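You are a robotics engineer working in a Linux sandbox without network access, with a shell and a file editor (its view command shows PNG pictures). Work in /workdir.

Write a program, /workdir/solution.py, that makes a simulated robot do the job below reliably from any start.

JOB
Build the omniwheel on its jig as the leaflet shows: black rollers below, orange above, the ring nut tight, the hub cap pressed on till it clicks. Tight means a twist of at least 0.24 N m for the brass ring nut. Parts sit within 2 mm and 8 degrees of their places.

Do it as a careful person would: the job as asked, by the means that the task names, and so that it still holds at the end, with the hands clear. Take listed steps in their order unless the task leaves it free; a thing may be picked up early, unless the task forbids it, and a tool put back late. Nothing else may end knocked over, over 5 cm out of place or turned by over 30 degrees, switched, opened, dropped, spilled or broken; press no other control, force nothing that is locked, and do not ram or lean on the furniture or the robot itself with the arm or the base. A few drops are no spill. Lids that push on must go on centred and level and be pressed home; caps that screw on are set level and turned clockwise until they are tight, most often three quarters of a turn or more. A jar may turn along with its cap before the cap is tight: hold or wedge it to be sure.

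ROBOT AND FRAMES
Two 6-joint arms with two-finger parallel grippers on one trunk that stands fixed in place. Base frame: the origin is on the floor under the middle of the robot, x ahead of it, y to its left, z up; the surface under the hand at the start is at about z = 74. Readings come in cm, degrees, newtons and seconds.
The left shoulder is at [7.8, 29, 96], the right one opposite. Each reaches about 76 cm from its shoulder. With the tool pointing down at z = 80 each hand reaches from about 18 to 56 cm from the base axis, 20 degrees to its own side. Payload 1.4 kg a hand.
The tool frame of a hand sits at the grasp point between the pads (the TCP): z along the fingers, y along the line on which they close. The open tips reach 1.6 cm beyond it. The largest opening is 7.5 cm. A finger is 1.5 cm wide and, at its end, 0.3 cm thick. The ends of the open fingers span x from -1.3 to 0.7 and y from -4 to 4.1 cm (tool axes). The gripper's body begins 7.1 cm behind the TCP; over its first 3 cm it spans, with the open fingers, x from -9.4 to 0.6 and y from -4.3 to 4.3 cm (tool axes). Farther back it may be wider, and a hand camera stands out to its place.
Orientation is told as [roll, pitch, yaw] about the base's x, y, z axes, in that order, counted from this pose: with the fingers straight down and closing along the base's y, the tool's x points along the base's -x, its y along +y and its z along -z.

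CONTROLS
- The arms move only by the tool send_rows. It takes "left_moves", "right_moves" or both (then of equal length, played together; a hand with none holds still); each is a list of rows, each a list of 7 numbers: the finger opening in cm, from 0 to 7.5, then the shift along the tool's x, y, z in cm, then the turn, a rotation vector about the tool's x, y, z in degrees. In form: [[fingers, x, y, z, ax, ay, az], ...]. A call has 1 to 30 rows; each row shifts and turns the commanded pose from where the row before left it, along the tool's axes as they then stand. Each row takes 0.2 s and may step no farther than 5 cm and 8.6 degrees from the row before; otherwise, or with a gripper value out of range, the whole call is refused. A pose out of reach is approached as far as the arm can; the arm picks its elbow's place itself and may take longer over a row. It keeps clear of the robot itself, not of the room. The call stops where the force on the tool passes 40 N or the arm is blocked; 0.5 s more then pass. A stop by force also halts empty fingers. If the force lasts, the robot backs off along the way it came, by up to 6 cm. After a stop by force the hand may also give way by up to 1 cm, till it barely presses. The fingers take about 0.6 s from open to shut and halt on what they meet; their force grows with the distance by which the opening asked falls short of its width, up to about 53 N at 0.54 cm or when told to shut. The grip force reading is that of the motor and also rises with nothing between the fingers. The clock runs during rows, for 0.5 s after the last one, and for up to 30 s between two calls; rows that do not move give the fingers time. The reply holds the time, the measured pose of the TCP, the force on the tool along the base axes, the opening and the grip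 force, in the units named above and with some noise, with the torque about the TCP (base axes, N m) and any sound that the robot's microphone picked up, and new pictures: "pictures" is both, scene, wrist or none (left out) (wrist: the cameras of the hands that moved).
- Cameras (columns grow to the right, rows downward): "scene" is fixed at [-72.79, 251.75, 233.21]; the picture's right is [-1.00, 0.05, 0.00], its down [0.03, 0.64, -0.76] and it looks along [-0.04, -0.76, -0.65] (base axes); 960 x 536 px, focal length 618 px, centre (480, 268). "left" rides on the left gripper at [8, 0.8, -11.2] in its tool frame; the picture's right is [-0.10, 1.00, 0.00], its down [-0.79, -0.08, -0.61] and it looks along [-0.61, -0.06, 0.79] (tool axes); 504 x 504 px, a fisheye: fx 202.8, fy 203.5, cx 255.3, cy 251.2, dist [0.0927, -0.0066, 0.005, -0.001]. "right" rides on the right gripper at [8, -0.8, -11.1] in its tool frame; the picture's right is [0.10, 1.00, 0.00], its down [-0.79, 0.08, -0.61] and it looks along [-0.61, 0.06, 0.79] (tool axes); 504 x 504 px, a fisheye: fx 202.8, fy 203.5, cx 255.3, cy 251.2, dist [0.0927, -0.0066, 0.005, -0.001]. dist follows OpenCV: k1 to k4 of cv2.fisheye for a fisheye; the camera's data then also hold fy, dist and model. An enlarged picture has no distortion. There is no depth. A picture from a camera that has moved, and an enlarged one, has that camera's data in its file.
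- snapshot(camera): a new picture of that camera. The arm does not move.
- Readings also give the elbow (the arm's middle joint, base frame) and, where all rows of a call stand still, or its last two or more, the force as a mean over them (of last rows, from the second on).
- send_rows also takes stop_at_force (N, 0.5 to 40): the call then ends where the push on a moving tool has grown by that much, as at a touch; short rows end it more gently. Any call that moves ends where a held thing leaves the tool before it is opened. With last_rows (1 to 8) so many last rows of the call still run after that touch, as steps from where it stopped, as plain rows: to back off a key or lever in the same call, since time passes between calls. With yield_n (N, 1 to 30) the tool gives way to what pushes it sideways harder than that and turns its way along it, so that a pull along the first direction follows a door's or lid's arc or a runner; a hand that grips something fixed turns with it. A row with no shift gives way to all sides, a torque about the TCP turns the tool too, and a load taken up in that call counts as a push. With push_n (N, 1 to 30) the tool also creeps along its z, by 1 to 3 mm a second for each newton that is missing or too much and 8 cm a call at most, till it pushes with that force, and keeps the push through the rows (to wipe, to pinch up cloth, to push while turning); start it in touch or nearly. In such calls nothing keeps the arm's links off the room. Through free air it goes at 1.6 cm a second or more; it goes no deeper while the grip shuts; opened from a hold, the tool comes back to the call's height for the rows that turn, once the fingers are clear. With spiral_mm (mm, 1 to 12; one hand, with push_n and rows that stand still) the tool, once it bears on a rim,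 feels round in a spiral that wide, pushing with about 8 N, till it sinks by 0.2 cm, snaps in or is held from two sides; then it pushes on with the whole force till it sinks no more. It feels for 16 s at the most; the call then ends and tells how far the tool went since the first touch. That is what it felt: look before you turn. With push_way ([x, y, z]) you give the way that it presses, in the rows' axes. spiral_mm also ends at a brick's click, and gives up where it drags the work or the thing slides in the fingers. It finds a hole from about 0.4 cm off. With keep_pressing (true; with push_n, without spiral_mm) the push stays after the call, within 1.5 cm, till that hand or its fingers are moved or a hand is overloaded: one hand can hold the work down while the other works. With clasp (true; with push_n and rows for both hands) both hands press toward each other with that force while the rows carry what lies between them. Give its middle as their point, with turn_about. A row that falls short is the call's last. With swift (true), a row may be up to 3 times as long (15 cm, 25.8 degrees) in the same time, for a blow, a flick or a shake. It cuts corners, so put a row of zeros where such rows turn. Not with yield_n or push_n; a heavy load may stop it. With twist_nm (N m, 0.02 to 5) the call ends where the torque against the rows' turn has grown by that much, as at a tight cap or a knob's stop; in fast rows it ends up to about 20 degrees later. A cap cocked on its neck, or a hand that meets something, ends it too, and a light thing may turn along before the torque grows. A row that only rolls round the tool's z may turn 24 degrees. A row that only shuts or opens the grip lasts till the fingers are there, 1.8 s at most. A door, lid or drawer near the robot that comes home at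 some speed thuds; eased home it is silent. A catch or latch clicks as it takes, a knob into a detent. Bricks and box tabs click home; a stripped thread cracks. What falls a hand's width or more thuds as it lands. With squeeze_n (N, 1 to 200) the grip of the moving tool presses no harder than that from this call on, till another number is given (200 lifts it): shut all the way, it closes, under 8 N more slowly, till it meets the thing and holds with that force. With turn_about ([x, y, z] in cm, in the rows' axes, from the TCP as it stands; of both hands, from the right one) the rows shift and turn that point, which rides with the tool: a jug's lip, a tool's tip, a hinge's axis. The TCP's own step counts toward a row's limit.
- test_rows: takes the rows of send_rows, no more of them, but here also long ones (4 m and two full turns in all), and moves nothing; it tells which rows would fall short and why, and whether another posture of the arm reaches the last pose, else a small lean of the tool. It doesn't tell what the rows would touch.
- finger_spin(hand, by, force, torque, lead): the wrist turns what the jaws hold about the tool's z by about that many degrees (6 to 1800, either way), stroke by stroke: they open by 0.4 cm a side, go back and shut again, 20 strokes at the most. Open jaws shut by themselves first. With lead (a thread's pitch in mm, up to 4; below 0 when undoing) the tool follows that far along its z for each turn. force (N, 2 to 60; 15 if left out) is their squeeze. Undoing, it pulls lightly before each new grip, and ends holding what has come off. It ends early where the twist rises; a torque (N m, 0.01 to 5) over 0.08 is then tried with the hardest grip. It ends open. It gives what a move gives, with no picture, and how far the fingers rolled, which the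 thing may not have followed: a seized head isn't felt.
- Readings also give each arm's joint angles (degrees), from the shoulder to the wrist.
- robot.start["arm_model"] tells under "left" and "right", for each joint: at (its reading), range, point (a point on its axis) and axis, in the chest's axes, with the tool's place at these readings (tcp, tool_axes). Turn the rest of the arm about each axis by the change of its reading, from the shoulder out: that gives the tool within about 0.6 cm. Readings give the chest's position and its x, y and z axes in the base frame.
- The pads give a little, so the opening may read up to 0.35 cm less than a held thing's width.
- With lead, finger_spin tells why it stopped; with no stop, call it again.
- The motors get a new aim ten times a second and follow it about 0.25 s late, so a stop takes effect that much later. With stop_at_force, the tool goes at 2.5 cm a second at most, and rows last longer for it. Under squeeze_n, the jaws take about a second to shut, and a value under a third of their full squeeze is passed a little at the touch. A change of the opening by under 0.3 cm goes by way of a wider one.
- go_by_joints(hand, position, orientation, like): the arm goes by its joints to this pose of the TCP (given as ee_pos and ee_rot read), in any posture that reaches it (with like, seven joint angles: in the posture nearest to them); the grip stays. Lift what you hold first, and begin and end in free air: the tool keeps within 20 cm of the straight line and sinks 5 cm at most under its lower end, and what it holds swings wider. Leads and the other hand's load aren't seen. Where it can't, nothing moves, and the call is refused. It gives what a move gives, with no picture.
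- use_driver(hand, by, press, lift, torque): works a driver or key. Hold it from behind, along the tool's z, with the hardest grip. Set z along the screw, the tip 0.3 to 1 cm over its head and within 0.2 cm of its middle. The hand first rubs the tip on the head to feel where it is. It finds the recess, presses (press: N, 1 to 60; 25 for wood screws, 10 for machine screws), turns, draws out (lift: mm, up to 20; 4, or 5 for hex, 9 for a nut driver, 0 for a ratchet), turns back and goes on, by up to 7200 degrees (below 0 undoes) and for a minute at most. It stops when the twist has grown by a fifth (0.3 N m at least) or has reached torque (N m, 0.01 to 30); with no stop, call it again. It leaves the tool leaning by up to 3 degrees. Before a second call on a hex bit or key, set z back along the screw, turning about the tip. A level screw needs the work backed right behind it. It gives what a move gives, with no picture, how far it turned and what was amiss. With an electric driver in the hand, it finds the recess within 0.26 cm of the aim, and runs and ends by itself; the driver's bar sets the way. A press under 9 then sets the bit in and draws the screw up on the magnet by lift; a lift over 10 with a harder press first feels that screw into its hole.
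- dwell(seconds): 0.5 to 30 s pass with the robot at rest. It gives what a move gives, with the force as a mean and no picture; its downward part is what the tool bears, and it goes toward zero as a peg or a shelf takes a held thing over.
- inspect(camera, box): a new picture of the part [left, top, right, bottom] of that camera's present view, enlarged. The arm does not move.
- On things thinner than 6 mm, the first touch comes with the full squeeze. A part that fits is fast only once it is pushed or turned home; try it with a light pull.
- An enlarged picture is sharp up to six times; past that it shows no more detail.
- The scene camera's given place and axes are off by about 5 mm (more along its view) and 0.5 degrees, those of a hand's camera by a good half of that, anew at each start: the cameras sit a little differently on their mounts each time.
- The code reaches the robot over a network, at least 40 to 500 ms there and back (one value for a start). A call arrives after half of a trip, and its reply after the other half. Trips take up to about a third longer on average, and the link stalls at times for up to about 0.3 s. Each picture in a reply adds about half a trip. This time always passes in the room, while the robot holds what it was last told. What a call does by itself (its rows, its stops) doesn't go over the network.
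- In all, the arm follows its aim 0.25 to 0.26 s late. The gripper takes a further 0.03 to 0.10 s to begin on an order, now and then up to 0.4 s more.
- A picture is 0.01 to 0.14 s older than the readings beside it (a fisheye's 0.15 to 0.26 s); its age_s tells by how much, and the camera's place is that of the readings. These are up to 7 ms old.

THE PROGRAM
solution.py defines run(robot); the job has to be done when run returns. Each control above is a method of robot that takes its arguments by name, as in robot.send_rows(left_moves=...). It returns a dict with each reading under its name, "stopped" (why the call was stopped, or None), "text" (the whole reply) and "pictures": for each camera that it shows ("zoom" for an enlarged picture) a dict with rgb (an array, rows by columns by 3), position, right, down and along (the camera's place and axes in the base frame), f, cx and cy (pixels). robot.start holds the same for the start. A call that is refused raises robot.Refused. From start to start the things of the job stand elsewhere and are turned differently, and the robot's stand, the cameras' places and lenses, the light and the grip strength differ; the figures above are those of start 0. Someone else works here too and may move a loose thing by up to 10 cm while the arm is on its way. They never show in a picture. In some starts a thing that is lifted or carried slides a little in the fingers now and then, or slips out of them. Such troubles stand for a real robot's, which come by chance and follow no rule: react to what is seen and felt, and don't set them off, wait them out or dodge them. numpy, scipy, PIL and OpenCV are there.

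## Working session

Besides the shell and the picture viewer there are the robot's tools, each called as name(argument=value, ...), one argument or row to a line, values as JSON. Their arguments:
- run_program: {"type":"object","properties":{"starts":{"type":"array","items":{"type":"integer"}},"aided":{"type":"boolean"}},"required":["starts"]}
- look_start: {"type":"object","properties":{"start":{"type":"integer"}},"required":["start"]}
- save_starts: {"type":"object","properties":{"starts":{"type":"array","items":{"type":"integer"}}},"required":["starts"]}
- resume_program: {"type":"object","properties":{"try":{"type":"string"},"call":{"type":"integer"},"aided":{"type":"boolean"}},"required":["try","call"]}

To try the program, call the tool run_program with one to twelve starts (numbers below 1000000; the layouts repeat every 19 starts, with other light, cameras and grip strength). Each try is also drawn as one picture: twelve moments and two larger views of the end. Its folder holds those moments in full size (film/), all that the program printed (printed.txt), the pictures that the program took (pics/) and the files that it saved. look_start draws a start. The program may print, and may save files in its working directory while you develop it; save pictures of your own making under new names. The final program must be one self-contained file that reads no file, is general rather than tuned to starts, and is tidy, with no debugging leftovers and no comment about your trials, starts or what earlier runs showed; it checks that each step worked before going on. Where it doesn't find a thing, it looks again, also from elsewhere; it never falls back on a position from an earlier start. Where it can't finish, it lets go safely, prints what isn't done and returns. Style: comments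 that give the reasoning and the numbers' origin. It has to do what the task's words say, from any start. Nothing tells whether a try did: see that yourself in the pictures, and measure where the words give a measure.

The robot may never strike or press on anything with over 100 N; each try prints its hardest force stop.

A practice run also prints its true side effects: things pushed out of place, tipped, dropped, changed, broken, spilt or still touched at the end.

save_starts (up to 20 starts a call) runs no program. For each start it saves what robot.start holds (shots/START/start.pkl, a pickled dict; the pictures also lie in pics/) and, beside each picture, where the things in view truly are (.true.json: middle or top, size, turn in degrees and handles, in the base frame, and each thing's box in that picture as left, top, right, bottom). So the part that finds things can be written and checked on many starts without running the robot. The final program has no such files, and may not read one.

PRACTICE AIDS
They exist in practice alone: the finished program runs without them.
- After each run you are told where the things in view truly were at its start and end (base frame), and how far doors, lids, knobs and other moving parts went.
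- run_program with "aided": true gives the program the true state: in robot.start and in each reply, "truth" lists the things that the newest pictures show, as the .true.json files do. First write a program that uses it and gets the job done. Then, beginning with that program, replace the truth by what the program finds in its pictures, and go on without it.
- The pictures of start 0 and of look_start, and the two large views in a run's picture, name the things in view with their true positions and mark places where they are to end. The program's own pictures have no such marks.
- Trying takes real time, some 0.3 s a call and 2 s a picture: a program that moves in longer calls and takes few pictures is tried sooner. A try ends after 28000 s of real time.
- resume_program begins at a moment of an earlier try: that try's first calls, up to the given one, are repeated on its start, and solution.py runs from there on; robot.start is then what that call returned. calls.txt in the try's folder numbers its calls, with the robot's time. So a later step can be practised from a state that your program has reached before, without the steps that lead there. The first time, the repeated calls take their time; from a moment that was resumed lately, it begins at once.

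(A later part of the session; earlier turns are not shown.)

View /workdir/m.jpg

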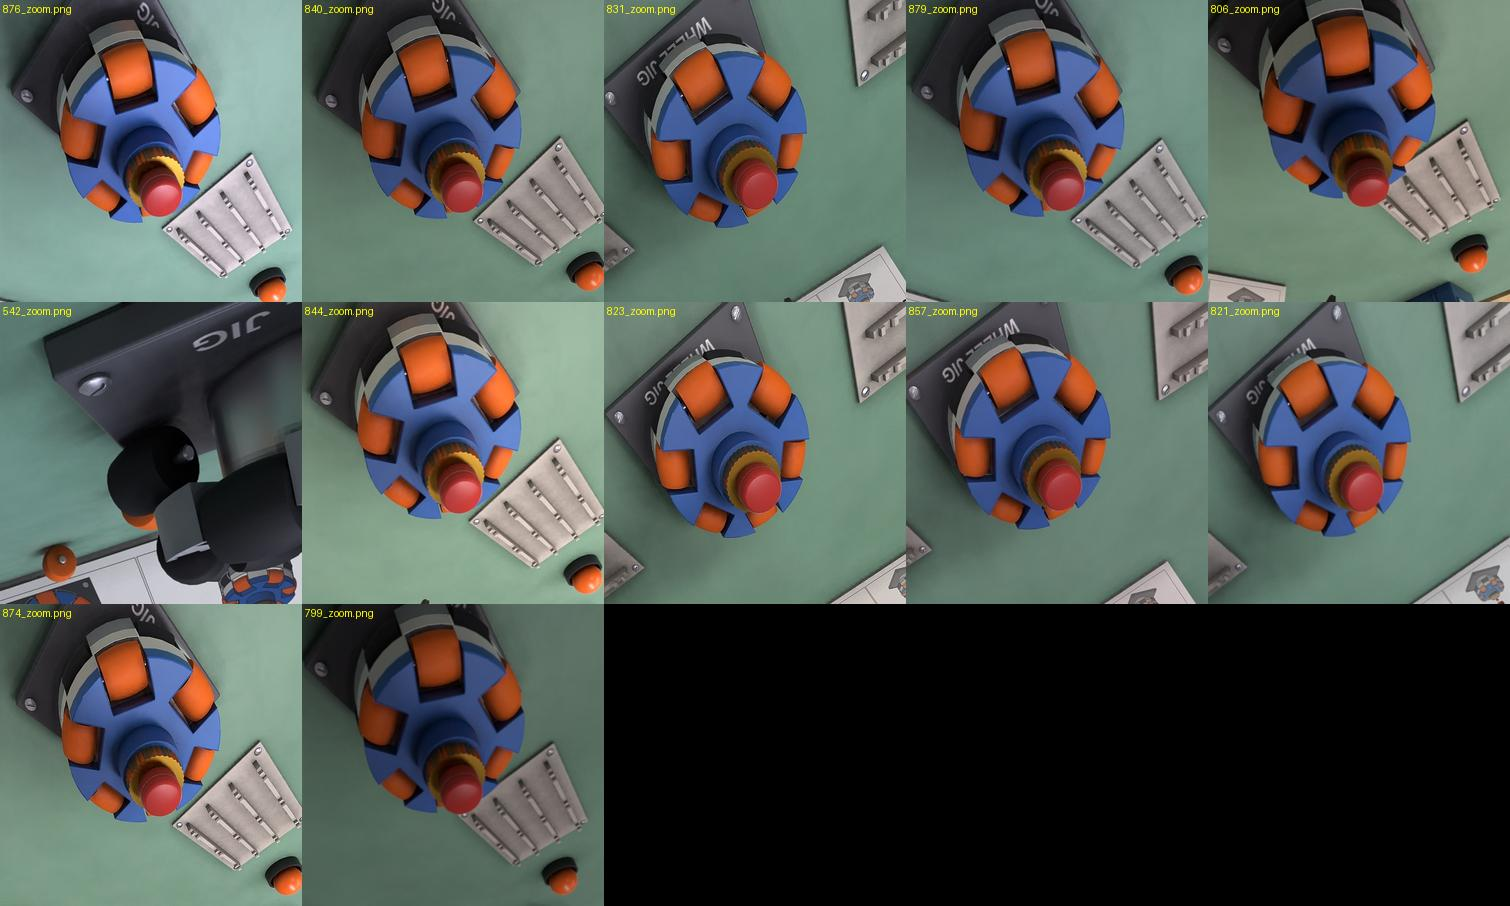

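```bash
cd /workdir && cat src/g_cell.py src/e_colours.py
```

```text
# ---------------------------------------------------------------- the work cell: getting about and finding things

def tool_turn(heading, pitch, lean=0.0, spin=0.0):
    """The tool pointing down, then tipped forward by pitch along the heading and sideways by lean."""
    return rz(heading) @ ry(-pitch) @ rx(lean) @ rz(spin) @ DOWN


def heading_to(arm, point):
    return np.degrees(np.arctan2(point[1] - arm.base[1], point[0] - arm.base[0]))


def with_camera_at(arm, eye, turn):
    return shift(*eye) @ turn @ shift(*-arm.mount[:3, 3])


def looking_at(arm, point, distance, pitch, lean=0.0):
    """A tool pose whose camera has the point at this distance, in the part of its view clear of the fingers."""
    turn = tool_turn(heading_to(arm, point), pitch, lean)
    return with_camera_at(arm, point - distance * (turn @ ry(-10))[:3, 2], turn)


def screened(eyes, point, bodies):
    """How much of a small thing at this point the bodies hide from each eye."""
    rim = point + np.c_[polar(1, range(0, 360, 60)), np.zeros(6)]
    sight = rim + unit(eyes[..., None, None, :] - rim) * np.arange(1.5, 14, 0.5)[:, None, None]
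    return (clearance(sight, bodies) < 0.1).any(-2).mean(-1)


def raised(pose, height):
    return shift(z=height) @ pose


def most_like(poses, pose):
    """That one of the poses which is turned most nearly like this one."""
    return poses[np.argmax((poses[:, :3, :3] * pose[:3, :3]).sum((1, 2)))]


def grid_cells(points):
    cells = np.round((points[..., :2] - GRID[0, 0, :2]) / GRID_STEP).astype(int)
    return tuple(np.moveaxis(np.clip(cells, 0, np.array(GRID.shape[:2]) - 1), -1, 0))


def widened(heights, margin):
    size = 2 * round(margin / GRID_STEP) + 1
    return cv2.dilate(heights, cv2.getStructuringElement(cv2.MORPH_ELLIPSE, (size, size)))


# Camera x, y, z, pitch and heading from which the left hand sees its half of the table from all sides; the right one mirrors them.
SURVEY = [(34, 14, 104, 22, -25), (27, 12, 102, 5, -35), (30, 34, 104, 8, 10), (46, 36, 98, 36, 8), (44, 16, 98, 38, -18)]
HEADROOM = 1.2          # more than the moving arm sags below its path
GOOD_SUPPORT = 0.42     # a picture bears out 0.5 to 0.8 of a right fit's edges, and about 0.3 by chance
# Standard deviations of a pose, along and about x, y, z. The untrained arm's cover the told errors of the readings;
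# the trained arm's are what its error model leaves over.
UNTRAINED_ARM = np.array([2, 2, 2, 5, 5, 10])
TRAINED_ARM = np.array([0.15, 0.15, 0.12, 0.4, 0.4, 0.4])
ON_THE_TABLE = np.array([1, 1, 0.12, 0.5, 0.5, 10])
ON_SOMETHING = np.array([1, 1, 0.8, 10, 10, 10])


def coloured(arm, views, kind, pose, others):
    """The share of this kind's colour where the pictures would show it at this pose."""
    pixels = np.concatenate([colour_masks(view, arm.mat)[kind.colour][own_pixels(view, kind.shape, pose, others)] for view in views])
    return pixels.sum() / max(pixels.size, 30)


class Thing:
    def __init__(self, kind, fit):
        self.kind, self.pose, self.covariance = kind, fit.pose, fit.covariance
        self.seat = None        # the number of its seat, once it is fitted
        self.setbacks, self.tried_grips, self.laid_ready, self.doubted = 0, [], False, False

    @property
    def body(self):
        return self.kind.shape, self.pose

    @property
    def middle(self):
        return apply(self.pose, self.kind.shape.middle)

    @property
    def look(self):
        ups = (self.pose @ self.kind.turns)[:, 2, :3]
        return max(self.kind.looks, key=lambda look: (ups @ look.poses[0, 2, :3]).max())

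    @property
    def lean(self):
        """The turn by which it is off level."""
        ups = (self.pose @ self.kind.turns @ inv(self.look.poses[0]))[:, :3, 2]
        return np.degrees(np.cross([0, 0, 1], ups[ups[:, 2].argmax()]))

    @property
    def place(self):
        """The point on which it stands."""
        return self.middle - apply(rz(yaw_of(self.pose @ inv(self.look.poses[0]))) @ self.look.poses[0], self.kind.shape.middle)

    @property
    def table_height(self):
        """Far out, the arm finds the table up to 4 mm higher than it is."""
        return np.clip(self.place[2], TABLE_Z, TABLE_Z + 0.4)


class Cell:
    """The two arms and what is known of the table. One arm works at a time; the other waits at its side."""

    def __init__(self, robot):
        self.arms = [Arm(robot, "left"), Arm(robot, "right")]
        self.working = None
        self.things = []
        self.held, self.in_hand, self.grip = None, None, None
        self.clutter = np.full(GRID.shape[:2], 10.0)    # heights of everything that has no model

    @property
    def jig(self):
        return self.things[0]

    def every(self, kind):
        return [thing for thing in self.things if thing.kind is kind]

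    def wheel(self):
        return [thing for thing in self.things if thing.seat is not None]

    def loose(self):
        return [thing for thing in self.things if thing.kind.grips and thing.seat is None]

    def bodies(self, *left_out):
        return [thing.body for thing in self.things if thing is not self.held and thing not in left_out]

    def nearer_arm(self, point):
        return min(self.arms, key=lambda arm: norm(point - arm.base) - 4 * (arm is self.working))

    # ---- getting about

    def roof(self, *left_out):
        """The height over the table above which the hand is free, with 1.5 cm to spare at the sides."""
        heights = self.clutter.copy()
        for shape, pose in self.bodies(*left_out):
            points = apply(pose, shape.edges[:, :3])
            np.maximum.at(heights, grid_cells(points), points[:, 2] - TABLE_Z)
        return widened(heights, 1.5)

    def lift_needed(self, arm, tools):
        skin = [finger_skin(arm.gap), finger_skin(max(arm.opening, arm.gap)), PALM_SKIN]
        if self.held:
            skin.append(apply(self.in_hand, self.held.kind.shape.edges[::5, :3]))
        points = placed(np.asarray(tools), np.vstack(skin))
        return np.maximum((self.roof()[grid_cells(points)] + TABLE_Z + HEADROOM - points[..., 2]).max(-1), 0)

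    def _route(self, arm, goal, descent, detour):
        """Straight up till the hand is free, across by the joints, and straight down."""
        start = arm.pose
        rise, fall = np.maximum(self.lift_needed(arm, [start, goal]), [0, descent]) + detour
        first, last = arm.joints_for(raised(start, rise)), arm.joints_for(raised(goal, fall))
        way = [arm.true_frames(joints)[-1] for joints in np.linspace(first, last, int(np.abs(last - first).max() / 2) + 2)]
        # The way is lifted over whatever it meets. At the end of a joint's range that shifts it, so it is checked again.
        lifts = self.lift_needed(arm, way)
        for _ in range(4):
            lifts = np.pad(lifts, 1)
            lifts = np.minimum(np.maximum.accumulate(lifts)[2:], np.maximum.accumulate(lifts[::-1])[:1:-1])
            way = [arm.attained(raised(tool, lift)) for tool, lift in zip(way, lifts)]
            lifts = self.lift_needed(arm, way)
            if lifts.max() < 0.2:
                break
        legs = [[arm.joints_for(tool) for tool in way] + [last]]
        if rise > 0:
            legs.insert(0, arm.line(start, raised(start, rise)))
        if fall > 0:
            legs.append(arm.line(raised(goal, fall), goal))
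        return legs

    def check_held(self, arm):
        """The pads give by 0.35 cm at most, so a gap well under that means that the part is gone."""
        if self.held and arm.gap < self.grip.width - 0.6:
            raise Slipped()

    def move(self, arm, goal, descent=0.0):
        """Where something unseen stops the arm, it tries again higher up."""
        for detour in (0, 4, 8):
            reply = arm.follow(*self._route(arm, goal, descent, detour), stride=2.2 if self.held else 4)
            self.check_held(arm)
            if not reply["stopped"]:
                if arm.adrift:
                    arm.anchor()
                return
        raise Unfinished("the %s arm's way is blocked" % arm.name)

    def park(self, arm):
        """Beside its own shoulder, the hand is clear of the work and of the other arm."""
        self.move(arm, shift(22, 42 * arm.side, 98) @ tool_turn(35 * arm.side, 10))

    def travel(self, arm, goal, descent=0.0):
        """Makes this arm the working one and takes it to the goal, the last cm of descent straight down."""
        if arm is not self.working:
            self.park(self.arms[arm is self.arms[0]])
            self.working = arm
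            arm.anchor()
        self.move(arm, goal, descent)

    # ---- looking

    def viewpoint(self, arm, point, distance, lean=None, screens=()):
        """A pose within reach and clear of everything, from which the point is seen near, from well above and past the screens."""
        choices = np.array(list(product(distance + np.arange(0, 25, 3), range(-30, 66, 5), (0, -25, 25) if lean is None else [lean])))
        tools = np.array([looking_at(arm, point, *choice) for choice in choices])
        cramped = np.maximum(5 - arm.room(arm.joints_for(tools)).min(1), 0) + self.lift_needed(arm, tools)
        cramped += np.maximum(2.5 - arm.beam_gap(tools), 0)
        costs = np.abs(choices - [0, 15, 0]) @ [1, 0.3, 0.2] + 20 * cramped + 40 * screened((tools @ arm.mount)[:, :3, 3], point, screens)
        tool = tools[np.argmin(costs)]
        return raised(tool, self.lift_needed(arm, tool))

    def look(self, arm, point, radius, within, lean=None, screens=()):
        """An enlarged picture of this ball. The hand moves only if it has to, or if a lean is asked for."""
        if lean is not None or not arm.sees(point, radius, within) or screened(arm.camera.pose[:3, 3], point, screens) > 0.2:
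            self.travel(arm, self.viewpoint(arm, point, min(0.8 * within, 28), lean, screens))
        return arm.zoom((point, radius))

    def fit_look(self, view, shape, look, place, others):
        fit = best_fit(view, shape, shift(*place) @ look.poses, ON_SOMETHING, 2.2, others)
        # One picture tells little of the distance; it is exact once the thing is known to lie on the table.
        level = rz(yaw_of(fit.pose @ inv(look.poses[0]))) @ look.poses[0]
        middle = apply(level, shape.middle)
        there = view.on_plane(view.pixels(apply(fit.pose, shape.middle)), TABLE_Z + middle[2])
        level = shift(*(there - middle)) @ level
        if clearance(apply(level, shape.edges[:, :3]), others).min() > -0.1:
            on_table = fit_pose(view, shape, level, ON_THE_TABLE, others)
            if on_table.support > 0.8 * fit.support:
                return on_table
        return fit

    def measure(self, view, kind, place, others):
        """The best fit of a thing of this kind, however it lies, within about 2 cm of the place."""
        fits = {look: self.fit_look(view, kind.shape, look, place, others) for look in kind.looks}
        return fits[max(fits, key=lambda look: fits[look].support - look.rarity)]

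    def refine(self, arm, view, thing):
        """Brings the thing's pose up to date from a new picture. False if it is no longer there."""
        kind, others = thing.kind, self.bodies(thing)
        fit = fit_pose(view, kind.shape, thing.pose, thing.covariance + np.diag(TRAINED_ARM ** 2), others, 0.3)
        if fit.support < GOOD_SUPPORT + 0.1:
            fresh = self.measure(view, kind, thing.place, others)
            if fresh.support > fit.support + 0.03:
                fit = fresh
        # The few edges of a small part may fit by chance, so its colour has to show too.
        there = fit.support > GOOD_SUPPORT - 0.04 and (kind.shape.radius > 3 or coloured(arm, [view], kind, fit.pose, others) > 0.35)
        if there:
            thing.pose, thing.covariance = fit.pose, fit.covariance
        return there

    # ---- the jig as the arms' common landmark

    def find_jig(self, arm, glance):
        """The first sight of the jig. Its pose, set level on the table, defines the frame in which both arms work."""
        look = FIXED_JIG.looks[0]
        for place in likely_places([glance], FIXED_JIG.colour, look)[:3]:
            view = arm.zoom((place + [0, 0, 1], 10))
            eye = view.pose[:3, 3]
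            poses = np.concatenate([shift(*(eye + (place - eye) * stretch)) @ look.poses for stretch in (1, 0.93, 1.07)])
            fit = best_of(fit_pose(view, JIG, start, UNTRAINED_ARM, reach=0.45) for start in slide_search(view, JIG, poses, 3))
            if fit.support > GOOD_SUPPORT:
                if not self.things:
                    level = shift(*fit.pose[:2, 3], TABLE_Z) @ rz(wrapped(yaw_of(fit.pose), 180))
                    self.things.append(Thing(FIXED_JIG, Fit(level, np.zeros((6, 6)))))
                known = self.jig.pose
                arm.learn(fit.pose @ rz(180 * (fit.pose[:3, 0] @ known[:3, 0] < 0)), known)
                return

    def sight_jig(self, arm):
        """Each sight of the jig from another posture tells more of the arm's errors."""
        jig = self.jig
        if arm.sees(jig.middle, 5, 55, clear=0.6):
            view = arm.zoom((jig.middle, 9))
            fit = best_fit(view, JIG, jig.pose[None], 0.3 * UNTRAINED_ARM, 1.5, self.bodies(jig))
            if fit.support > GOOD_SUPPORT:
                arm.learn(fit.pose, jig.pose)

    # ---- finding the parts

    def glance_round(self, arm):
        """Wide pictures of this arm's half of the table. Their poses are corrected at the end by all that the arm has learnt."""
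        taken = []
        for x, y, z, pitch, heading in SURVEY:
            self.travel(arm, with_camera_at(arm, (x, arm.side * y, z), tool_turn(arm.side * heading, pitch)))
            glance = arm.glance()
            taken.append((glance, arm.joints, arm.play))
            if arm.sightings:
                self.sight_jig(arm)
            else:
                self.find_jig(arm, glance)
        if not arm.sightings:
            raise Unfinished("the %s hand's camera can't find the jig" % arm.name)
        if len(arm.sightings) <= len(SURVEY):
            for lean in (-25, 25):
                self.travel(arm, self.viewpoint(arm, self.jig.middle, 22, lean))
                self.sight_jig(arm)
        for glance, joints, play in taken:
            glance.view.move(arm.true_frames(joints, play)[-1] @ arm.mount @ inv(glance.view.pose))
        return [glance for glance, _, _ in taken]

    def leads(self, glances, kind, spare):
        """The likeliest looks and places of the missing things of this kind: on the table, or on the wheel."""
        faces = [apply(part.pose, part.kind.shape.edges[:, :3])[:, 2].max() for part in self.wheel() if part.kind.shape in (GREY, WHITE)]
        leads = []
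        for look in [look for look in kind.looks if look.spots]:
            # A fallen part's patch of colour is less telling, so there all that is known is left out.
            known = self.bodies() if look.rarity else [thing.body for thing in self.every(kind)]
            places = list(likely_places(glances, kind.colour, look, look.floors, known=known)[:kind.count - len(self.every(kind)) + spare])
            if faces:
                floors = max(faces) - TABLE_Z + np.arange(0, 4.5 if kind.count == 1 else 0.5, 0.85)
                over_wheel = norm(GRID - self.jig.pose[:3, 3]) < DISC_RADIUS
                places += list(likely_places(glances, kind.colour, look, floors, over_wheel, known)[:1])
            leads += [(look, place) for place in places]
        return leads

    def mistaken(self, view, kind, place, others):
        """Under a colour cast, only their shapes tell the two pale discs apart. The grey one's is the white one's
        upper layer and fits both; the white one's fits the grey disc worse by about 0.15, and sunk 8 mm into the table."""
        if kind not in (GREY_DISC, WHITE_DISC):
            return False
        grey, white = (self.measure(view, disc, place, others) for disc in (GREY_DISC, WHITE_DISC))
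        return (kind is WHITE_DISC) != (white.support > grey.support - 0.06 and white.pose[2, 3] > TABLE_Z - 0.35)

    def follow_up(self, kind, look, place):
        """Notes the thing if an enlarged picture shows it near this place. In doubt, the hand goes closer for another."""
        arm, others = self.arms[int(place[1] < 0)], self.bodies()
        for within, lean in ((42, None), (22, 15)):
            view = self.look(arm, place + apply(look.poses[0], kind.shape.middle), kind.shape.radius + 2, within, lean, others)
            fit = self.measure(view, kind, place, others)
            found, colour = Thing(kind, fit), coloured(arm, [view], kind, fit.pose, others)
            if colour < 0.25 or any(thing.kind.colour == kind.colour and norm(found.middle - thing.middle) < 1.4 for thing in self.things):
                return
            if fit.support < GOOD_SUPPORT - 0.12 or (fit.support > GOOD_SUPPORT + 0.06 and colour > 0.5):
                break
        if fit.support > GOOD_SUPPORT and colour > 0.42 and not self.mistaken(view, kind, place, others):
            self.things.append(found)

    def identify(self, glances, kinds, spare=4):
        """Takes a closer look at the likeliest places for the things that are still missing."""
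        leads = {kind: self.leads(glances, kind, spare) for kind in kinds if len(self.every(kind)) < kind.count}
        while any(leads.values()):
            batch = []
            for kind in leads:
                known = self.every(kind)
                fresh = [(look, place) for look, place in leads[kind] if all(norm((place - thing.middle)[:2]) > 1.4 for thing in known)]
                missing = kind.count - len(known)
                batch += [(kind, *lead) for lead in fresh[:missing]]
                leads[kind] = fresh[missing:] if missing else []
            side = self.working.side
            for lead in sorted(batch, key=lambda lead: lead[2][1] * side < 0):
                self.follow_up(*lead)

    def carve_clutter(self, glances):
        """A place is free where any picture shows the mat, or a known thing, through it."""
        free = np.zeros((len(LEVELS), *GRID.shape[:2]), bool)
        for glance in glances:
            known = (glance.masks["green"] | outlines_of(glance.view, self.bodies())) & glance.sight
            free |= [from_above(glance.view, [known], level)[0] > 0.9 for level in LEVELS]
        free[:, GRID_X < 24] = True     # the mat ends there, in front of the robot
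        # Each picture's error shaves a little off, about 1 cm in all.
        self.clutter = widened(np.r_[0, LEVELS[1:], 15][np.cumprod(~free, axis=0).sum(0)], 1.0)

    def survey(self):
        """Looks over the whole table with both hands' cameras for the things not yet found."""
        glances = []
        for arm in sorted(self.arms, key=lambda arm: arm is not self.working):
            # The dark fingers show well against the mat; if something else lies behind them, the hand moves on.
            for x in (21, 27, 33) if arm.mount is arm.told_mount else ():
                arm.opening = WIDEST
                self.travel(arm, shift(x, 22 * arm.side, 88) @ tool_turn(0, -22))
                if arm.find_mount():
                    break
            glances += self.glance_round(arm)
        self.identify(glances, SEARCH_ORDER)
        self.carve_clutter(glances)
        # A dark part on the jig is easily missed, and the wheel would bury it.
        if any(len(self.every(kind)) < kind.count for kind in LEAFLET):
            self.search_near(SEARCH_ORDER, self.jig.middle)

    def search_near(self, kinds, point):
        """Looks round this point for the missing things of these kinds."""
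        arm, glances = self.nearer_arm(point), []
        for lean in (-20, 20):
            self.travel(arm, self.viewpoint(arm, point, 27, lean, self.bodies()))
            glances.append(arm.glance())
        self.identify(glances, kinds, spare=2)


# ---------------------------------------------------------------- colours, and the table seen from above

TABLE_TINT = np.array([0.76, 1.0, 0.88])    # the green mat's colour, where the white disc is neutral
GRID_STEP = 0.5
GRID_X, GRID_Y = np.arange(10, 92, GRID_STEP), np.arange(-62, 62, GRID_STEP)
GRID = np.stack(np.meshgrid(GRID_X, GRID_Y, [TABLE_Z], indexing="ij"), -1)[:, :, 0]
# The told reach of 76 cm from a shoulder, and 3 cm more for the fingertips and a part's own size.
WITHIN_REACH = (np.hypot(GRID[..., 0] - 6, np.abs(GRID[..., 1]) - 30) < 79) & (np.abs(GRID[..., 1]) < 59)
LEVELS = np.arange(0.9, 10, 1.0)            # heights over the table at which the pictures are laid together


def blurred(image, pixels):
    return cv2.GaussianBlur(image.astype(np.float32), (0, 0), pixels)


def mat_colour(view):
    """The mat's colour in a wide picture. It stands for the light and the camera's colour cast."""
    pixels = view.pixels(GRID[24:130:2, 36:-36:2]).reshape(-1, 2)      # the middle of the table
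    column, row = pixels[view.shows(pixels)].astype(int).T
    colours = view.smooth[row, column]
    return np.median(colours[(colours[:, 1] > 1.08 * colours[:, 0]) & (colours[:, 1] > 50)], axis=0)


def colour_masks(view, mat):
    """Where the picture has each of the parts' colours. The limits lie halfway between their measured values."""
    hue, saturation, value = cv2.split(cv2.cvtColor(np.float32(view.smooth / mat * TABLE_TINT), cv2.COLOR_RGB2HSV))
    hue = wrapped(hue - 150) + 150
    green = (np.abs(hue - 150) < 22) & (saturation > 0.15) & (value > 0.4)
    # Brightness counts against that of the mat round about, which takes out shadows and the lens's dark rim.
    light = (cv2.blur(value * green, (71, 71)) + 0.01) / (cv2.blur(np.float32(green), (71, 71)) + 0.01)
    # In an enlarged picture that mat lies in the part's own shadow, which would make a black part seem lighter.
    black_up_close = (view.fisheye is None) & (value < 0.58)
    value = value / light
    plain = ~green & (saturation < 0.3)
    vivid = saturation > 0.42
    return {"green": green,
            "plain": plain,
            "black": plain & ((value < 0.58) | black_up_close),
            "dark": plain & (value < 0.85),
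            "pale": plain & (value > 0.58),
            "red": vivid & (hue < 10),
            "orange": vivid & (hue >= 10) & (hue < 32),
            "brass": vivid & (hue >= 32) & (hue < 70),
            "blue": vivid & (np.abs(hue - 219) < 20)}


def outlines_of(camera, bodies, brush=7):
    """A mask of the convex outlines of the bodies' solids, drawn with a brush so many pixels wide."""
    mask = np.zeros(camera.size[::-1], np.uint8)
    for shape, pose in bodies:
        for solid in shape.solids:
            pixels = camera.pixels(apply(pose @ solid.frame, solid.edges[:, :3]))
            if camera.shows(pixels).any():
                cv2.fillConvexPoly(mask, cv2.convexHull(np.int32(pixels)), 1)
    return cv2.dilate(mask, np.ones((brush, brush), np.uint8)) > 0


def open_sight(camera):
    """The part of a wide picture that is neither the hand itself nor the lens's rim."""
    mask = np.zeros(camera.size[::-1], np.uint8)
    cv2.circle(mask, tuple(int(v) for v in camera.size // 2), int(camera.size[0] * 0.478), 1, -1)
    return (mask > 0) & ~outlines_of(camera, camera.hand)


def from_above(view, masks, height):
    """The masks as they fall on the plane at this height over the table."""
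    pixels = np.float32(view.pixels(GRID + [0, 0, height]))
    return [cv2.remap(np.float32(mask), pixels, None, cv2.INTER_LINEAR) for mask in masks]


def ring_mean(image, inner, outer):
    """The mean over a ring round each place of a picture from above."""
    steps = np.arange(-int(outer / GRID_STEP), int(outer / GRID_STEP) + 1) * GRID_STEP
    radius = np.hypot(*np.meshgrid(steps, steps))
    ring = np.float32((radius >= inner) & (radius <= outer))
    return cv2.filter2D(image, -1, ring / ring.sum())


class Glance:
    """A wide picture, sorted into colours."""

    def __init__(self, view):
        self.view, self.mat, self.sight = view, mat_colour(view), open_sight(view)
        self.masks = colour_masks(view, self.mat)


def likely_places(glances, colour, look, floors=(0,), region=WITHIN_REACH, known=()):
    """Where a thing of this colour and look may stand, the likeliest first. The known bodies don't count.

    Laid together on a plane at the right height, the pictures agree on a patch of its colour.
    """
    masks = [(glance.view, glance.masks[colour], glance.sight & ~outlines_of(glance.view, known, 3)) for glance in glances]
    scores = []
    for floor in floors:
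        score = 1.0
        for height, inner, outer in look.spots:
            hits, seen = np.sum([from_above(view, [mask & sight, sight], floor + height) for view, mask, sight in masks], axis=0)
            share = hits / (seen + 0.5)
            score = np.minimum(score, ring_mean(share, 0, inner) - ring_mean(share, outer, outer + 1))
        scores.append(blurred(score, 0.7))
    score = np.max(scores, axis=0)
    size = 2 * round(0.75 * look.spots[0][2] / GRID_STEP) + 1
    # The limit is low, since a wrong lead only costs a closer look.
    top = (score == cv2.dilate(score, np.ones((size, size), np.uint8))) & (score > 0.15) & region
    places = GRID[top] + np.outer(np.array(floors)[np.argmax(scores, axis=0)[top]], [0, 0, 1])
    return places[np.argsort(-score[top])]
```

```bash
cd /workdir && cat src/j_build.py; ls runs/050_start193/ | tail -60 | tr '\n' ' '; cat runs/050_start193/printed.txt | tail -30
```

```text
# ---------------------------------------------------------------- building the wheel

WORK_SUPPORT = 0.3      # the wheel has many edges between parts of like colour, and more in the hand's shadow
# Standard deviations of poses: the arm's remaining error, the hub's play in its socket, and a part's in its seat.
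WORK_AT_REST = np.array([0.3, 0.3, 0.2, 1, 1, 3])
PLAY_IN_JIG = np.array([0.15, 0.15, 0.1, 1.5, 1.5, 3])
PLAY_IN_SEAT = np.array([0.06, 0.06, 0.03, 0.5, 0.5, 1.5])
# The torque reading holds up to about 0.2 N m of the joints' friction, so this much leaves the 0.24 N m a good margin.
TIGHT = 0.55


def in_axes_of(pose, spread):
    axes = np.kron(np.eye(2), pose[:3, :3])
    return axes * spread ** 2 @ axes.T


def turned_about(point, angle, pose):
    return shift(*point) @ rz(angle) @ shift(*-point) @ pose


class Assembler(Handler):
    """Fitted parts are kept at their nominal poses. Each picture of the wheel tells how far the arm finds it off them."""

    def seats_of(self, kind):
        return self.every(kind.holder)[0].pose @ kind.seats

    def free_seats(self, kind):
        taken = [thing.seat for thing in self.every(kind)]
        costs = [np.inf if number in taken else 0 for number in range(kind.count)]
        return Target(self.seats_of(kind), costs, kind.entry + 1, kind.drops)

    # ---- seeing the work

    def sight_work(self, view, doubtful=None):
        """Moves the view to where it fits the jig and the wheel, and gives the motion from their nominal
        pose to the one at which the arm finds them. None if the picture doesn't show them, or the wheel is tipped."""
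        pivot, offset = raised(self.jig.pose, 4), np.eye(4)
        wheel = [part for part in self.wheel() if part is not doubtful]
        stages = [([self.jig, *wheel], WORK_AT_REST, [(0, 0.25), (0, 0.6)])]
        if wheel:
            stages.append((wheel, PLAY_IN_JIG, [(yaw, 0.3) for yaw in (-3.5, 0, 3.5)]))
        for parts, spread, starts in stages:
            group = Group([(part.kind.shape, inv(pivot) @ part.pose) for part in parts])
            others = self.bodies(*parts) + ([(self.held.kind.shape, inv(offset) @ self.held.pose)] if self.held else [])
            fit = best_of(fit_pose(view, group, pivot @ rz(yaw), spread, others, reach) for yaw, reach in starts)
            view.move(pivot @ inv(fit.pose))
            offset = offset @ fit.pose @ inv(pivot)
        return offset if fit.support > WORK_SUPPORT and tilt_of(offset) < 2.2 else None

    def sight_held(self, view, tool):
        """Finds how the part lies between the fingers, since it may have slid."""
        shape, spread = self.held.kind.shape, in_axes_of(tool, IN_HAND)
        starts = product((self.in_hand, inv(self.grip.tool)), (0.08, 0.2, 0.5))
        fit = best_of(fit_pose(view, shape, tool @ start, spread, self.bodies(), reach) for start, reach in starts)
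        if fit.support > GOOD_SUPPORT:
            self.in_hand = inv(tool) @ fit.pose
        return fit.support > GOOD_SUPPORT

    def line_up(self, arm, seat, seen_before=True):
        """From a picture of the held part and the work: the tool's pose that has the part in this seat,
        and how far over that the fingers must let go. None if the picture doesn't show them."""
        held, kind = self.held, self.held.kind
        self.check_held(arm)
        held.pose = arm.pose @ self.in_hand
        view = arm.zoom((held.middle, min(kind.shape.radius, 5) + 0.6), (self.every(kind.holder)[0].middle, 5.3))
        offset = self.sight_work(view)
        if offset is None:
            return None
        # Close to a far seat, the hub hides the part; then the last sight of it has to do.
        if not self.sight_held(view, inv(offset) @ arm.pose) and not seen_before:
            return None
        tool = most_like(self.seats_of(kind)[seat] @ kind.turns @ inv(self.in_hand), arm.pose)
        _, drop = place_cost(self, held, Grip(inv(self.in_hand), self.grip.width), tool, (kind.drops[0], kind.mouth), np.inf)
        return offset @ tool, drop

    def sits(self, arm, views, part):
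        """Whether the pictures show the part in its seat, and no better anywhere near it."""
        kind, others = part.kind, self.bodies(part)
        snug = fit_pose(views, kind.shape, part.pose, PLAY_IN_SEAT, others, 0.15)
        starts = [part.pose @ shift(0, aside, up) for aside, up in ((0, 0.2), (-0.3, 0.45), (0.3, 0.45))]
        loose = best_of(fit_pose(views, kind.shape, start, ON_THE_WORK, others, 0.25) for start in starts)
        off = difference(most_like(part.pose @ kind.turns, loose.pose), loose.pose)
        # The job allows 2 mm and 8 degrees.
        astray = (norm(off[:3]) > 0.2 or norm(off[3:]) > 7) and loose.support > snug.support + 0.06
        return snug.support > WORK_SUPPORT and not astray and (kind.count == 1 or coloured(arm, views, kind, part.pose, others) > 0.5)

    def inspect(self, arm, kind):
        """Looks from two sides, and in doubt from three more, whether the fitted parts of this kind sit.
        Those that don't are loose parts again, wherever they lie."""
        doubtful = [part for part in self.wheel() if part.kind is kind]
        middle = np.r_[self.jig.middle[:2], doubtful[0].middle[2]]
        for leans in ((-20, 20), (32, 5, -32)):
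            views = [self.look(arm, middle, 7, 25, lean) for lean in leans]
            offsets = {view: self.sight_work(view, doubtful[0] if kind.count == 1 else None) for view in views}
            clear = [view for view in views if offsets[view] is not None]
            doubtful = [part for part in doubtful if not (clear and self.sits(arm, clear, part))]
            if not doubtful:
                # The hub can turn by some degrees in its socket.
                for part in self.wheel():
                    part.pose = turned_about(self.jig.middle, yaw_of(offsets[clear[0]]), part.pose)
                return
            if len(leans) == 2:
                self.right_wheel(arm)
        for part in doubtful:
            part.seat, others = None, self.bodies(part)
            starts = [part.pose @ shift(0, aside, up) for aside in (-0.4, 0.4) for up in np.arange(0.4, kind.mouth + 0.3, 0.5)]
            fit = best_of(fit_pose(views, kind.shape, start, ON_SOMETHING, others, 0.4) for start in starts)
            part.pose, part.covariance = fit.pose, fit.covariance
            if fit.support < GOOD_SUPPORT:
                self.lose(part, middle)

    def right_wheel(self, arm):
        """If the hub has climbed onto the rim of its socket, which tips it by 9 degrees, takes the wheel by its top and sets it back."""
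        hub, wheel = self.every(WHEEL_HUB)[0], self.wheel()
        group, others = Group([(part.kind.shape, inv(hub.pose) @ part.pose) for part in wheel]), self.bodies(*wheel)
        starts = np.array([hub.pose] + [nudged(hub.pose, [0, 0, 0.3, *tilt, 0]) for tilt in polar(9, range(0, 360, 30))])
        view = self.look(arm, hub.middle, 7, 25)
        fit = best_fit(view, group, np.concatenate([starts @ rz(yaw) for yaw in (0, -8, 8, -16, 16)]), ON_THE_WORK, 1.0, others)
        if fit.support < WORK_SUPPORT or tilt_of(fit.pose) < 3:
            return
        headings = heading_to(arm, hub.middle) - yaw_of(fit.pose) + np.array([-30, 0, 30])
        grips = np.array([grip.tool for grip in pitched_grips((0, 0, STUD_TOP), headings, 1.3, 1.54)])
        seat = most_like(self.seats_of(WHEEL_HUB)[0] @ WHEEL_HUB.turns, fit.pose)
        costs = posture_costs(arm, fit.pose @ grips, HOVER) + posture_costs(arm, seat @ grips, 1)
        grip = grips[np.argmin(costs + [palm_cost(self, fit.pose @ grip, [(group, fit.pose)]) for grip in grips])]
        arm.opening = 4.6       # wide enough for the nut, if that is on already
        self.travel(arm, raised(fit.pose @ grip, 2), descent=1)
        fit = fit_pose(arm.zoom((hub.middle, 7)), group, fit.pose, fit.covariance + np.diag(TRAINED_ARM ** 2), others, 0.3)
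        arm.settle(fit.pose @ grip, 0.12)
        arm.set_fingers(0, squeeze_n=SQUEEZE)
        arm.burden = sum(part.kind.weight for part in wheel)
        arm.settle(raised(seat @ grip, SOCKET_DEPTH + 0.2), 0.1, SLOWLY)
        arm.glide(seat @ grip, SLOWLY)
        arm.burden = 0.0
        arm.glide(seat @ grip, SLOWLY)
        arm.set_fingers(4.6)
        for part, (_, on_hub) in zip(wheel, group.bodies):
            part.pose = seat @ on_hub

    # ---- fitting a part

    def lower(self, arm, goal, drop):
        """Down by stages. The arm is soft, so a part that is caught only holds it back, with about 3 N for each cm.
        A part on the wheel's axis is then turned to and fro, which lets it find its way."""
        kind = self.held.kind
        for height in [*np.arange(kind.mouth - 0.8, drop + 0.4, -1.3), drop]:
            stage = raised(goal, height)
            arm.glide(stage, SLOWLY)
            if arm.pose[2, 3] > stage[2, 3] + 0.35 and kind.count == 1:
                axis = (stage @ self.in_hand)[:3, 3]
                arm.follow(*[[arm.joints_for(turned_about(axis, angle, stage))] for angle in (2, 4, 1, -2, -4, -1, 3, -3, 0)])
            self.check_held(arm)
            if arm.pose[2, 3] > stage[2, 3] + 0.35:
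                return False
        return True

    def height_in_seat(self, arm, seat):
        """How far a picture shows the held part over its seat; infinite unless it is right in line with it."""
        sight = self.line_up(arm, seat)
        if sight is None:
            return np.inf
        seated = sight[0] @ self.in_hand
        off = difference(seated, arm.pose @ self.in_hand)
        aside = off[:2] @ rz(yaw_of(seated))[:2, :2]
        return off[2] if norm(aside / self.held.kind.leeway) < 1 and norm(off[3:]) < 5 else np.inf

    def press_cap(self, arm):
        """Presses harder step by step till the cap clicks, which takes about 11 N.
        Should the click go unheard, the cap has to be seen in its seat after the hardest press."""
        joints = arm.joints
        for force in (4, 8, 12, 15, 18):
            reply = arm.follow([joints], press=force, stride=1, squeeze_n=2 * SQUEEZE)
            clicked = any(sound in str(reply.get("heard")) for sound in ("snap", "click"))
            if clicked or reply["stopped"]:
                break
        arm.follow([joints], press=1.5, stride=1)
        return clicked or (not reply["stopped"] and self.height_in_seat(arm, 0) < 0.1)

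    def insert(self, arm, place):
        """Steers the held part over its seat by sight and lowers it; where it catches, lifts it and tries again."""
        kind = self.held.kind
        for height in (1, 4):
            self.travel(arm, raised(place.tool, kind.entry + height), descent=1)
            sight = self.line_up(arm, place.seat, seen_before=False)
            if sight:
                break
        else:
            return False
        if kind.entry > kind.mouth:
            arm.settle(raised(sight[0], kind.entry + 0.4), 0.15)
        # Seen end on, a roller's place along its axis may be off by as much as its pocket allows, so later tries vary that.
        for along in (0, 0, -0.1, 0.1, -0.17, 0.17):
            arm.settle(raised(sight[0], kind.mouth + 0.3), 0.12)
            goal, drop = sight = self.line_up(arm, place.seat) or sight
            goal = goal @ shift(*along * (kind.shape is ROLLER) * self.in_hand[:3, 0])
            # A part that has slid far in the fingers leaves them no room, or asks for a pose that the arm can't take.
            if drop is None or arm.settle(raised(goal, kind.mouth + 0.3)) > 0.5:
                break
            if self.lower(arm, goal, drop) and self.height_in_seat(arm, place.seat) < drop + 0.3:
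                if kind is not HUB_CAP or self.press_cap(arm):
                    return True
        return False

    # ---- the nut

    def sight_nut(self, arm, nut):
        """The nut's place as the arm finds it, and its height over its seat. None if it isn't on the stud."""
        view = arm.zoom((nut.middle - [0, 0, 1.5], 5.5))
        offset = self.sight_work(view)
        starts = [raised(nut.pose, -sunk) for sunk in (-0.15, 0.15)]
        fit = best_of(fit_pose(view, NUT, start, [0.1, 0.1, 0.3, 3, 3, 1], self.bodies(nut), 0.3) for start in starts)
        if offset is None or fit.support < WORK_SUPPORT + 0.05:
            return None, None
        nut.pose = fit.pose
        return (offset @ fit.pose)[:3, 3], fit.pose[2, 3] - self.seats_of(RING_NUT)[0, 2, 3]

    def holds_nut(self, arm, grip, floor):
        """Whether the fingers have the nut, and stay clear of the blue disc's top at this height.
        If the thread drew them down on that disc they would jam there, which feels like a tight nut."""
        return abs(arm.gap - grip.width) < 0.45 and apply(arm.pose, finger_skin(arm.gap))[:, 2].min() > floor + 0.25

    def tighten(self, arm, stroke):
        """Turns on by 2 degrees at a time; a seated nut takes about 0.05 N m more with each step. True when it is tight."""
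        reached = np.argmin(norm(stroke - arm.joints))
        for joints in stroke[reached + 2:reached + 50:2]:
            if arm.follow([joints], press=1.5)["stopped"]:
                break
            if arm.torque[2] >= TIGHT:
                return True
        return False

    def screw_down(self, nut):
        """Runs the nut down stroke by stroke with a light grip, and makes its last turn with the hardest. True when it is tight."""
        arm, grip, first, last = widest_stroke(self, nut)
        seat = self.seats_of(RING_NUT)[0]
        nut.pose = raised(seat, np.clip(nut.pose[2, 3] - seat[2, 3], 0, THREAD))
        arm.opening = grip.width + 1.3
        self.travel(arm, raised(shift(*nut.pose[:3, 3]) @ rz(first) @ grip.tool, 1.5), descent=1)
        turned = 0
        for _ in range(15 + int(9 * 360 / (first - last))):     # half again as many turns as the thread has
            place, height = self.sight_nut(arm, nut)
            # A nut that hasn't sunk in two and a half turns has missed the thread.
            if place is None or (turned > 900 and height > THREAD - 0.1):
                return False
            # A stroke's postures, degree by degree.
            stroke = [arm.joints_for(shift(*place) @ rz(yaw) @ grip.tool) for yaw in np.arange(first, last, -1)]
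            floor, low, tight = place[2] - height, height < 0.15, False
            arm.settle(shift(*place) @ rz(first) @ grip.tool, 0.12)
            arm.set_fingers(0, squeeze_n=55 if low else 12)
            # The arm may drift up or down by 3 mm while the fingers shut; a poor grip is taken anew.
            if self.holds_nut(arm, grip, floor):
                # A stop takes a quarter of a second to act, so the last turn is made slowly.
                stopped = arm.follow(stroke[::4], swing=4 if low else 8.2, press=1.5, twist_nm=0.2)["stopped"]
                turned += (first - last) * (not stopped)
                tight = low and stopped and self.tighten(arm, stroke)
                arm.follow([arm.joints])
                tight = tight and self.holds_nut(arm, grip, floor)
            arm.set_fingers(grip.width + 1.3)
            if tight:
                return True
            arm.follow(stroke[np.argmin(norm(stroke - arm.joints))::-4])
            if arm.adrift:
                arm.anchor()
        raise Unfinished("the ring nut won't run home")

    # ---- the order of work

    def next_part(self, kind):
        """The loose thing to deal with now: first what would be buried under the wheel or lies on it, then the handiest part."""
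        def in_the_works(thing):
            low = thing.middle[2] < TABLE_Z + 3.5
            return norm((thing.middle - self.jig.middle)[:2]) < 7.5 and (kind in (WHEEL_HUB, GREY_DISC) or not low)

        things = [thing for thing in self.loose() if thing.kind is kind or (in_the_works(thing) and thing.setbacks < 2)]
        return min(things, key=lambda thing: (thing.setbacks + len(thing.tried_grips) // (6 if in_the_works(thing) else 2),
                                              not in_the_works(thing), thing.kind is kind, not thing.laid_ready,
                                              norm(thing.middle - self.working.base)))

    def finish_off(self, thing, seat):
        """What is left to do once a part lies in its seat."""
        if thing.kind is not RING_NUT or self.screw_down(thing):
            thing.seat, thing.pose = seat, self.seats_of(thing.kind)[seat]
            self.inspect(self.working, thing.kind)
        else:
            self.right_wheel(self.working)

    def work_on(self, kind):
        """One step toward having all parts of this kind in their seats."""
        thing = self.next_part(kind)
        if not self.confirm(thing):
            return
        plan = None
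        if thing.kind is kind:
            target = self.free_seats(kind)
            gaps = norm(target.seats[:, :3, 3] - thing.pose[:3, 3]) + target.costs
            # A nut that has taken the thread must not be lifted: the wheel would come along.
            threaded = kind is RING_NUT and gaps.min() < THREAD - 0.2
            if threaded or (gaps.min() < kind.drops[0] + 0.35 and not thing.doubted):
                thing.doubted = True
                return self.finish_off(thing, gaps.argmin())
            plan = make_plan(self, thing, target, EASY_COST * (1 + thing.laid_ready))
        if plan is None:
            thing.setbacks += not self.move_aside(thing)
            if thing.setbacks > 3:
                raise Unfinished("neither hand can get at the " + thing.kind.name)
        elif self.pick_up(thing, plan[0]):
            if self.insert(self.working, plan[1]):
                self.let_go(self.working)
                self.finish_off(thing, plan[1].seat)
            else:
                self.put_away(self.working)
                thing.tried_grips = [plan[0].grip] * 2
                if self.wheel():
                    self.inspect(self.working, max((part.kind for part in self.wheel()), key=LEAFLET.index))

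    def missing(self):
        """The kinds that aren't yet all in their seats, in the leaflet's order."""
        return [kind for kind in LEAFLET if sum(part.kind is kind for part in self.wheel()) < kind.count]

    def build(self):
        """Works through the leaflet. A part takes one to three steps, so the limits leave room for many setbacks."""
        steps, searches = dict.fromkeys(LEAFLET, 0), 0
        while self.missing():
            kind = self.missing()[0]
            steps[kind] += 1
            if steps[kind] > 20 + 5 * kind.count:
                raise Unfinished("the %s won't go in" % kind.name)
            if not any(thing.kind is kind for thing in self.loose()):
                searches += 1
                if searches > 3:
                    raise Unfinished("a %s is nowhere to be seen" % kind.name)
                self.survey()
                continue
            searches = 0
            try:
                self.work_on(kind)
            except Slipped:
                self.recover(kind)

    def recover(self, kind):
        """A part that slipped over a free seat is looked for there first; any other, round the place where it fell."""
        fallen = self.held
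        self.let_go(self.working)
        target = self.free_seats(kind)
        gaps = norm(target.seats[:, :2, 3] - fallen.pose[:2, 3]) + target.costs
        if fallen.kind is kind and gaps.min() < 1:
            fallen.pose = raised(target.seats[gaps.argmin()], kind.drops[0])
        else:
            self.lose(fallen, np.r_[fallen.middle[:2], TABLE_Z])

    def clear_off(self):
        """Lays down what is still held and takes the hands away."""
        if self.held:
            with suppress(Slipped):
                self.put_away(self.working)
        self.held = None
        if self.working:
            self.park(self.working)


def run(robot):
    assembler = Assembler(robot)
    for stage in (assembler.build, assembler.clear_off):
        try:
            stage()
        except (Unfinished, robot.Refused) as trouble:
            print("Stopped:", trouble)
    if assembler.missing():
        print("Not fitted:", ", ".join(kind.name for kind in assembler.missing()))
    else:
        print("The omniwheel is built: all parts sit, the ring nut is tight and the hub cap is on.")
o466_measure.jpg o468_measure.jpg o470_measure.jpg o474_measure.jpg o476_measure.jpg o480_measure.jpg o482_refine.jpg o484_refine.jpg o486_refine.jpg o488_refine.jpg pics plan086.pkl plan099.pkl plan120.pkl plan148.pkl plan172.pkl plan196.pkl plan219.pkl plan250.pkl plan482.pkl plan484.pkl plan486.pkl plan488.pkl printed.txt r086.pkl r088.pkl r099.pkl r101.pkl r120.pkl r122.pkl r148.pkl r150.pkl r172.pkl r174.pkl r196.pkl r198.pkl r219.pkl r221.pkl r250.pkl r252.pkl r273.pkl r482.pkl r484.pkl r486.pkl r488.pkl solution.py state084.pkl state097.pkl state118.pkl state146.pkl state170.pkl state194.pkl state217.pkl state248.pkl state271.pkl state287.pkl state480.pkl state482.pkl state484.pkl state486.pkl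 Stopped: neither hand can get at the black roller
Not fitted: black roller, white disc, orange roller, blue disc, ring nut, hub cap
```

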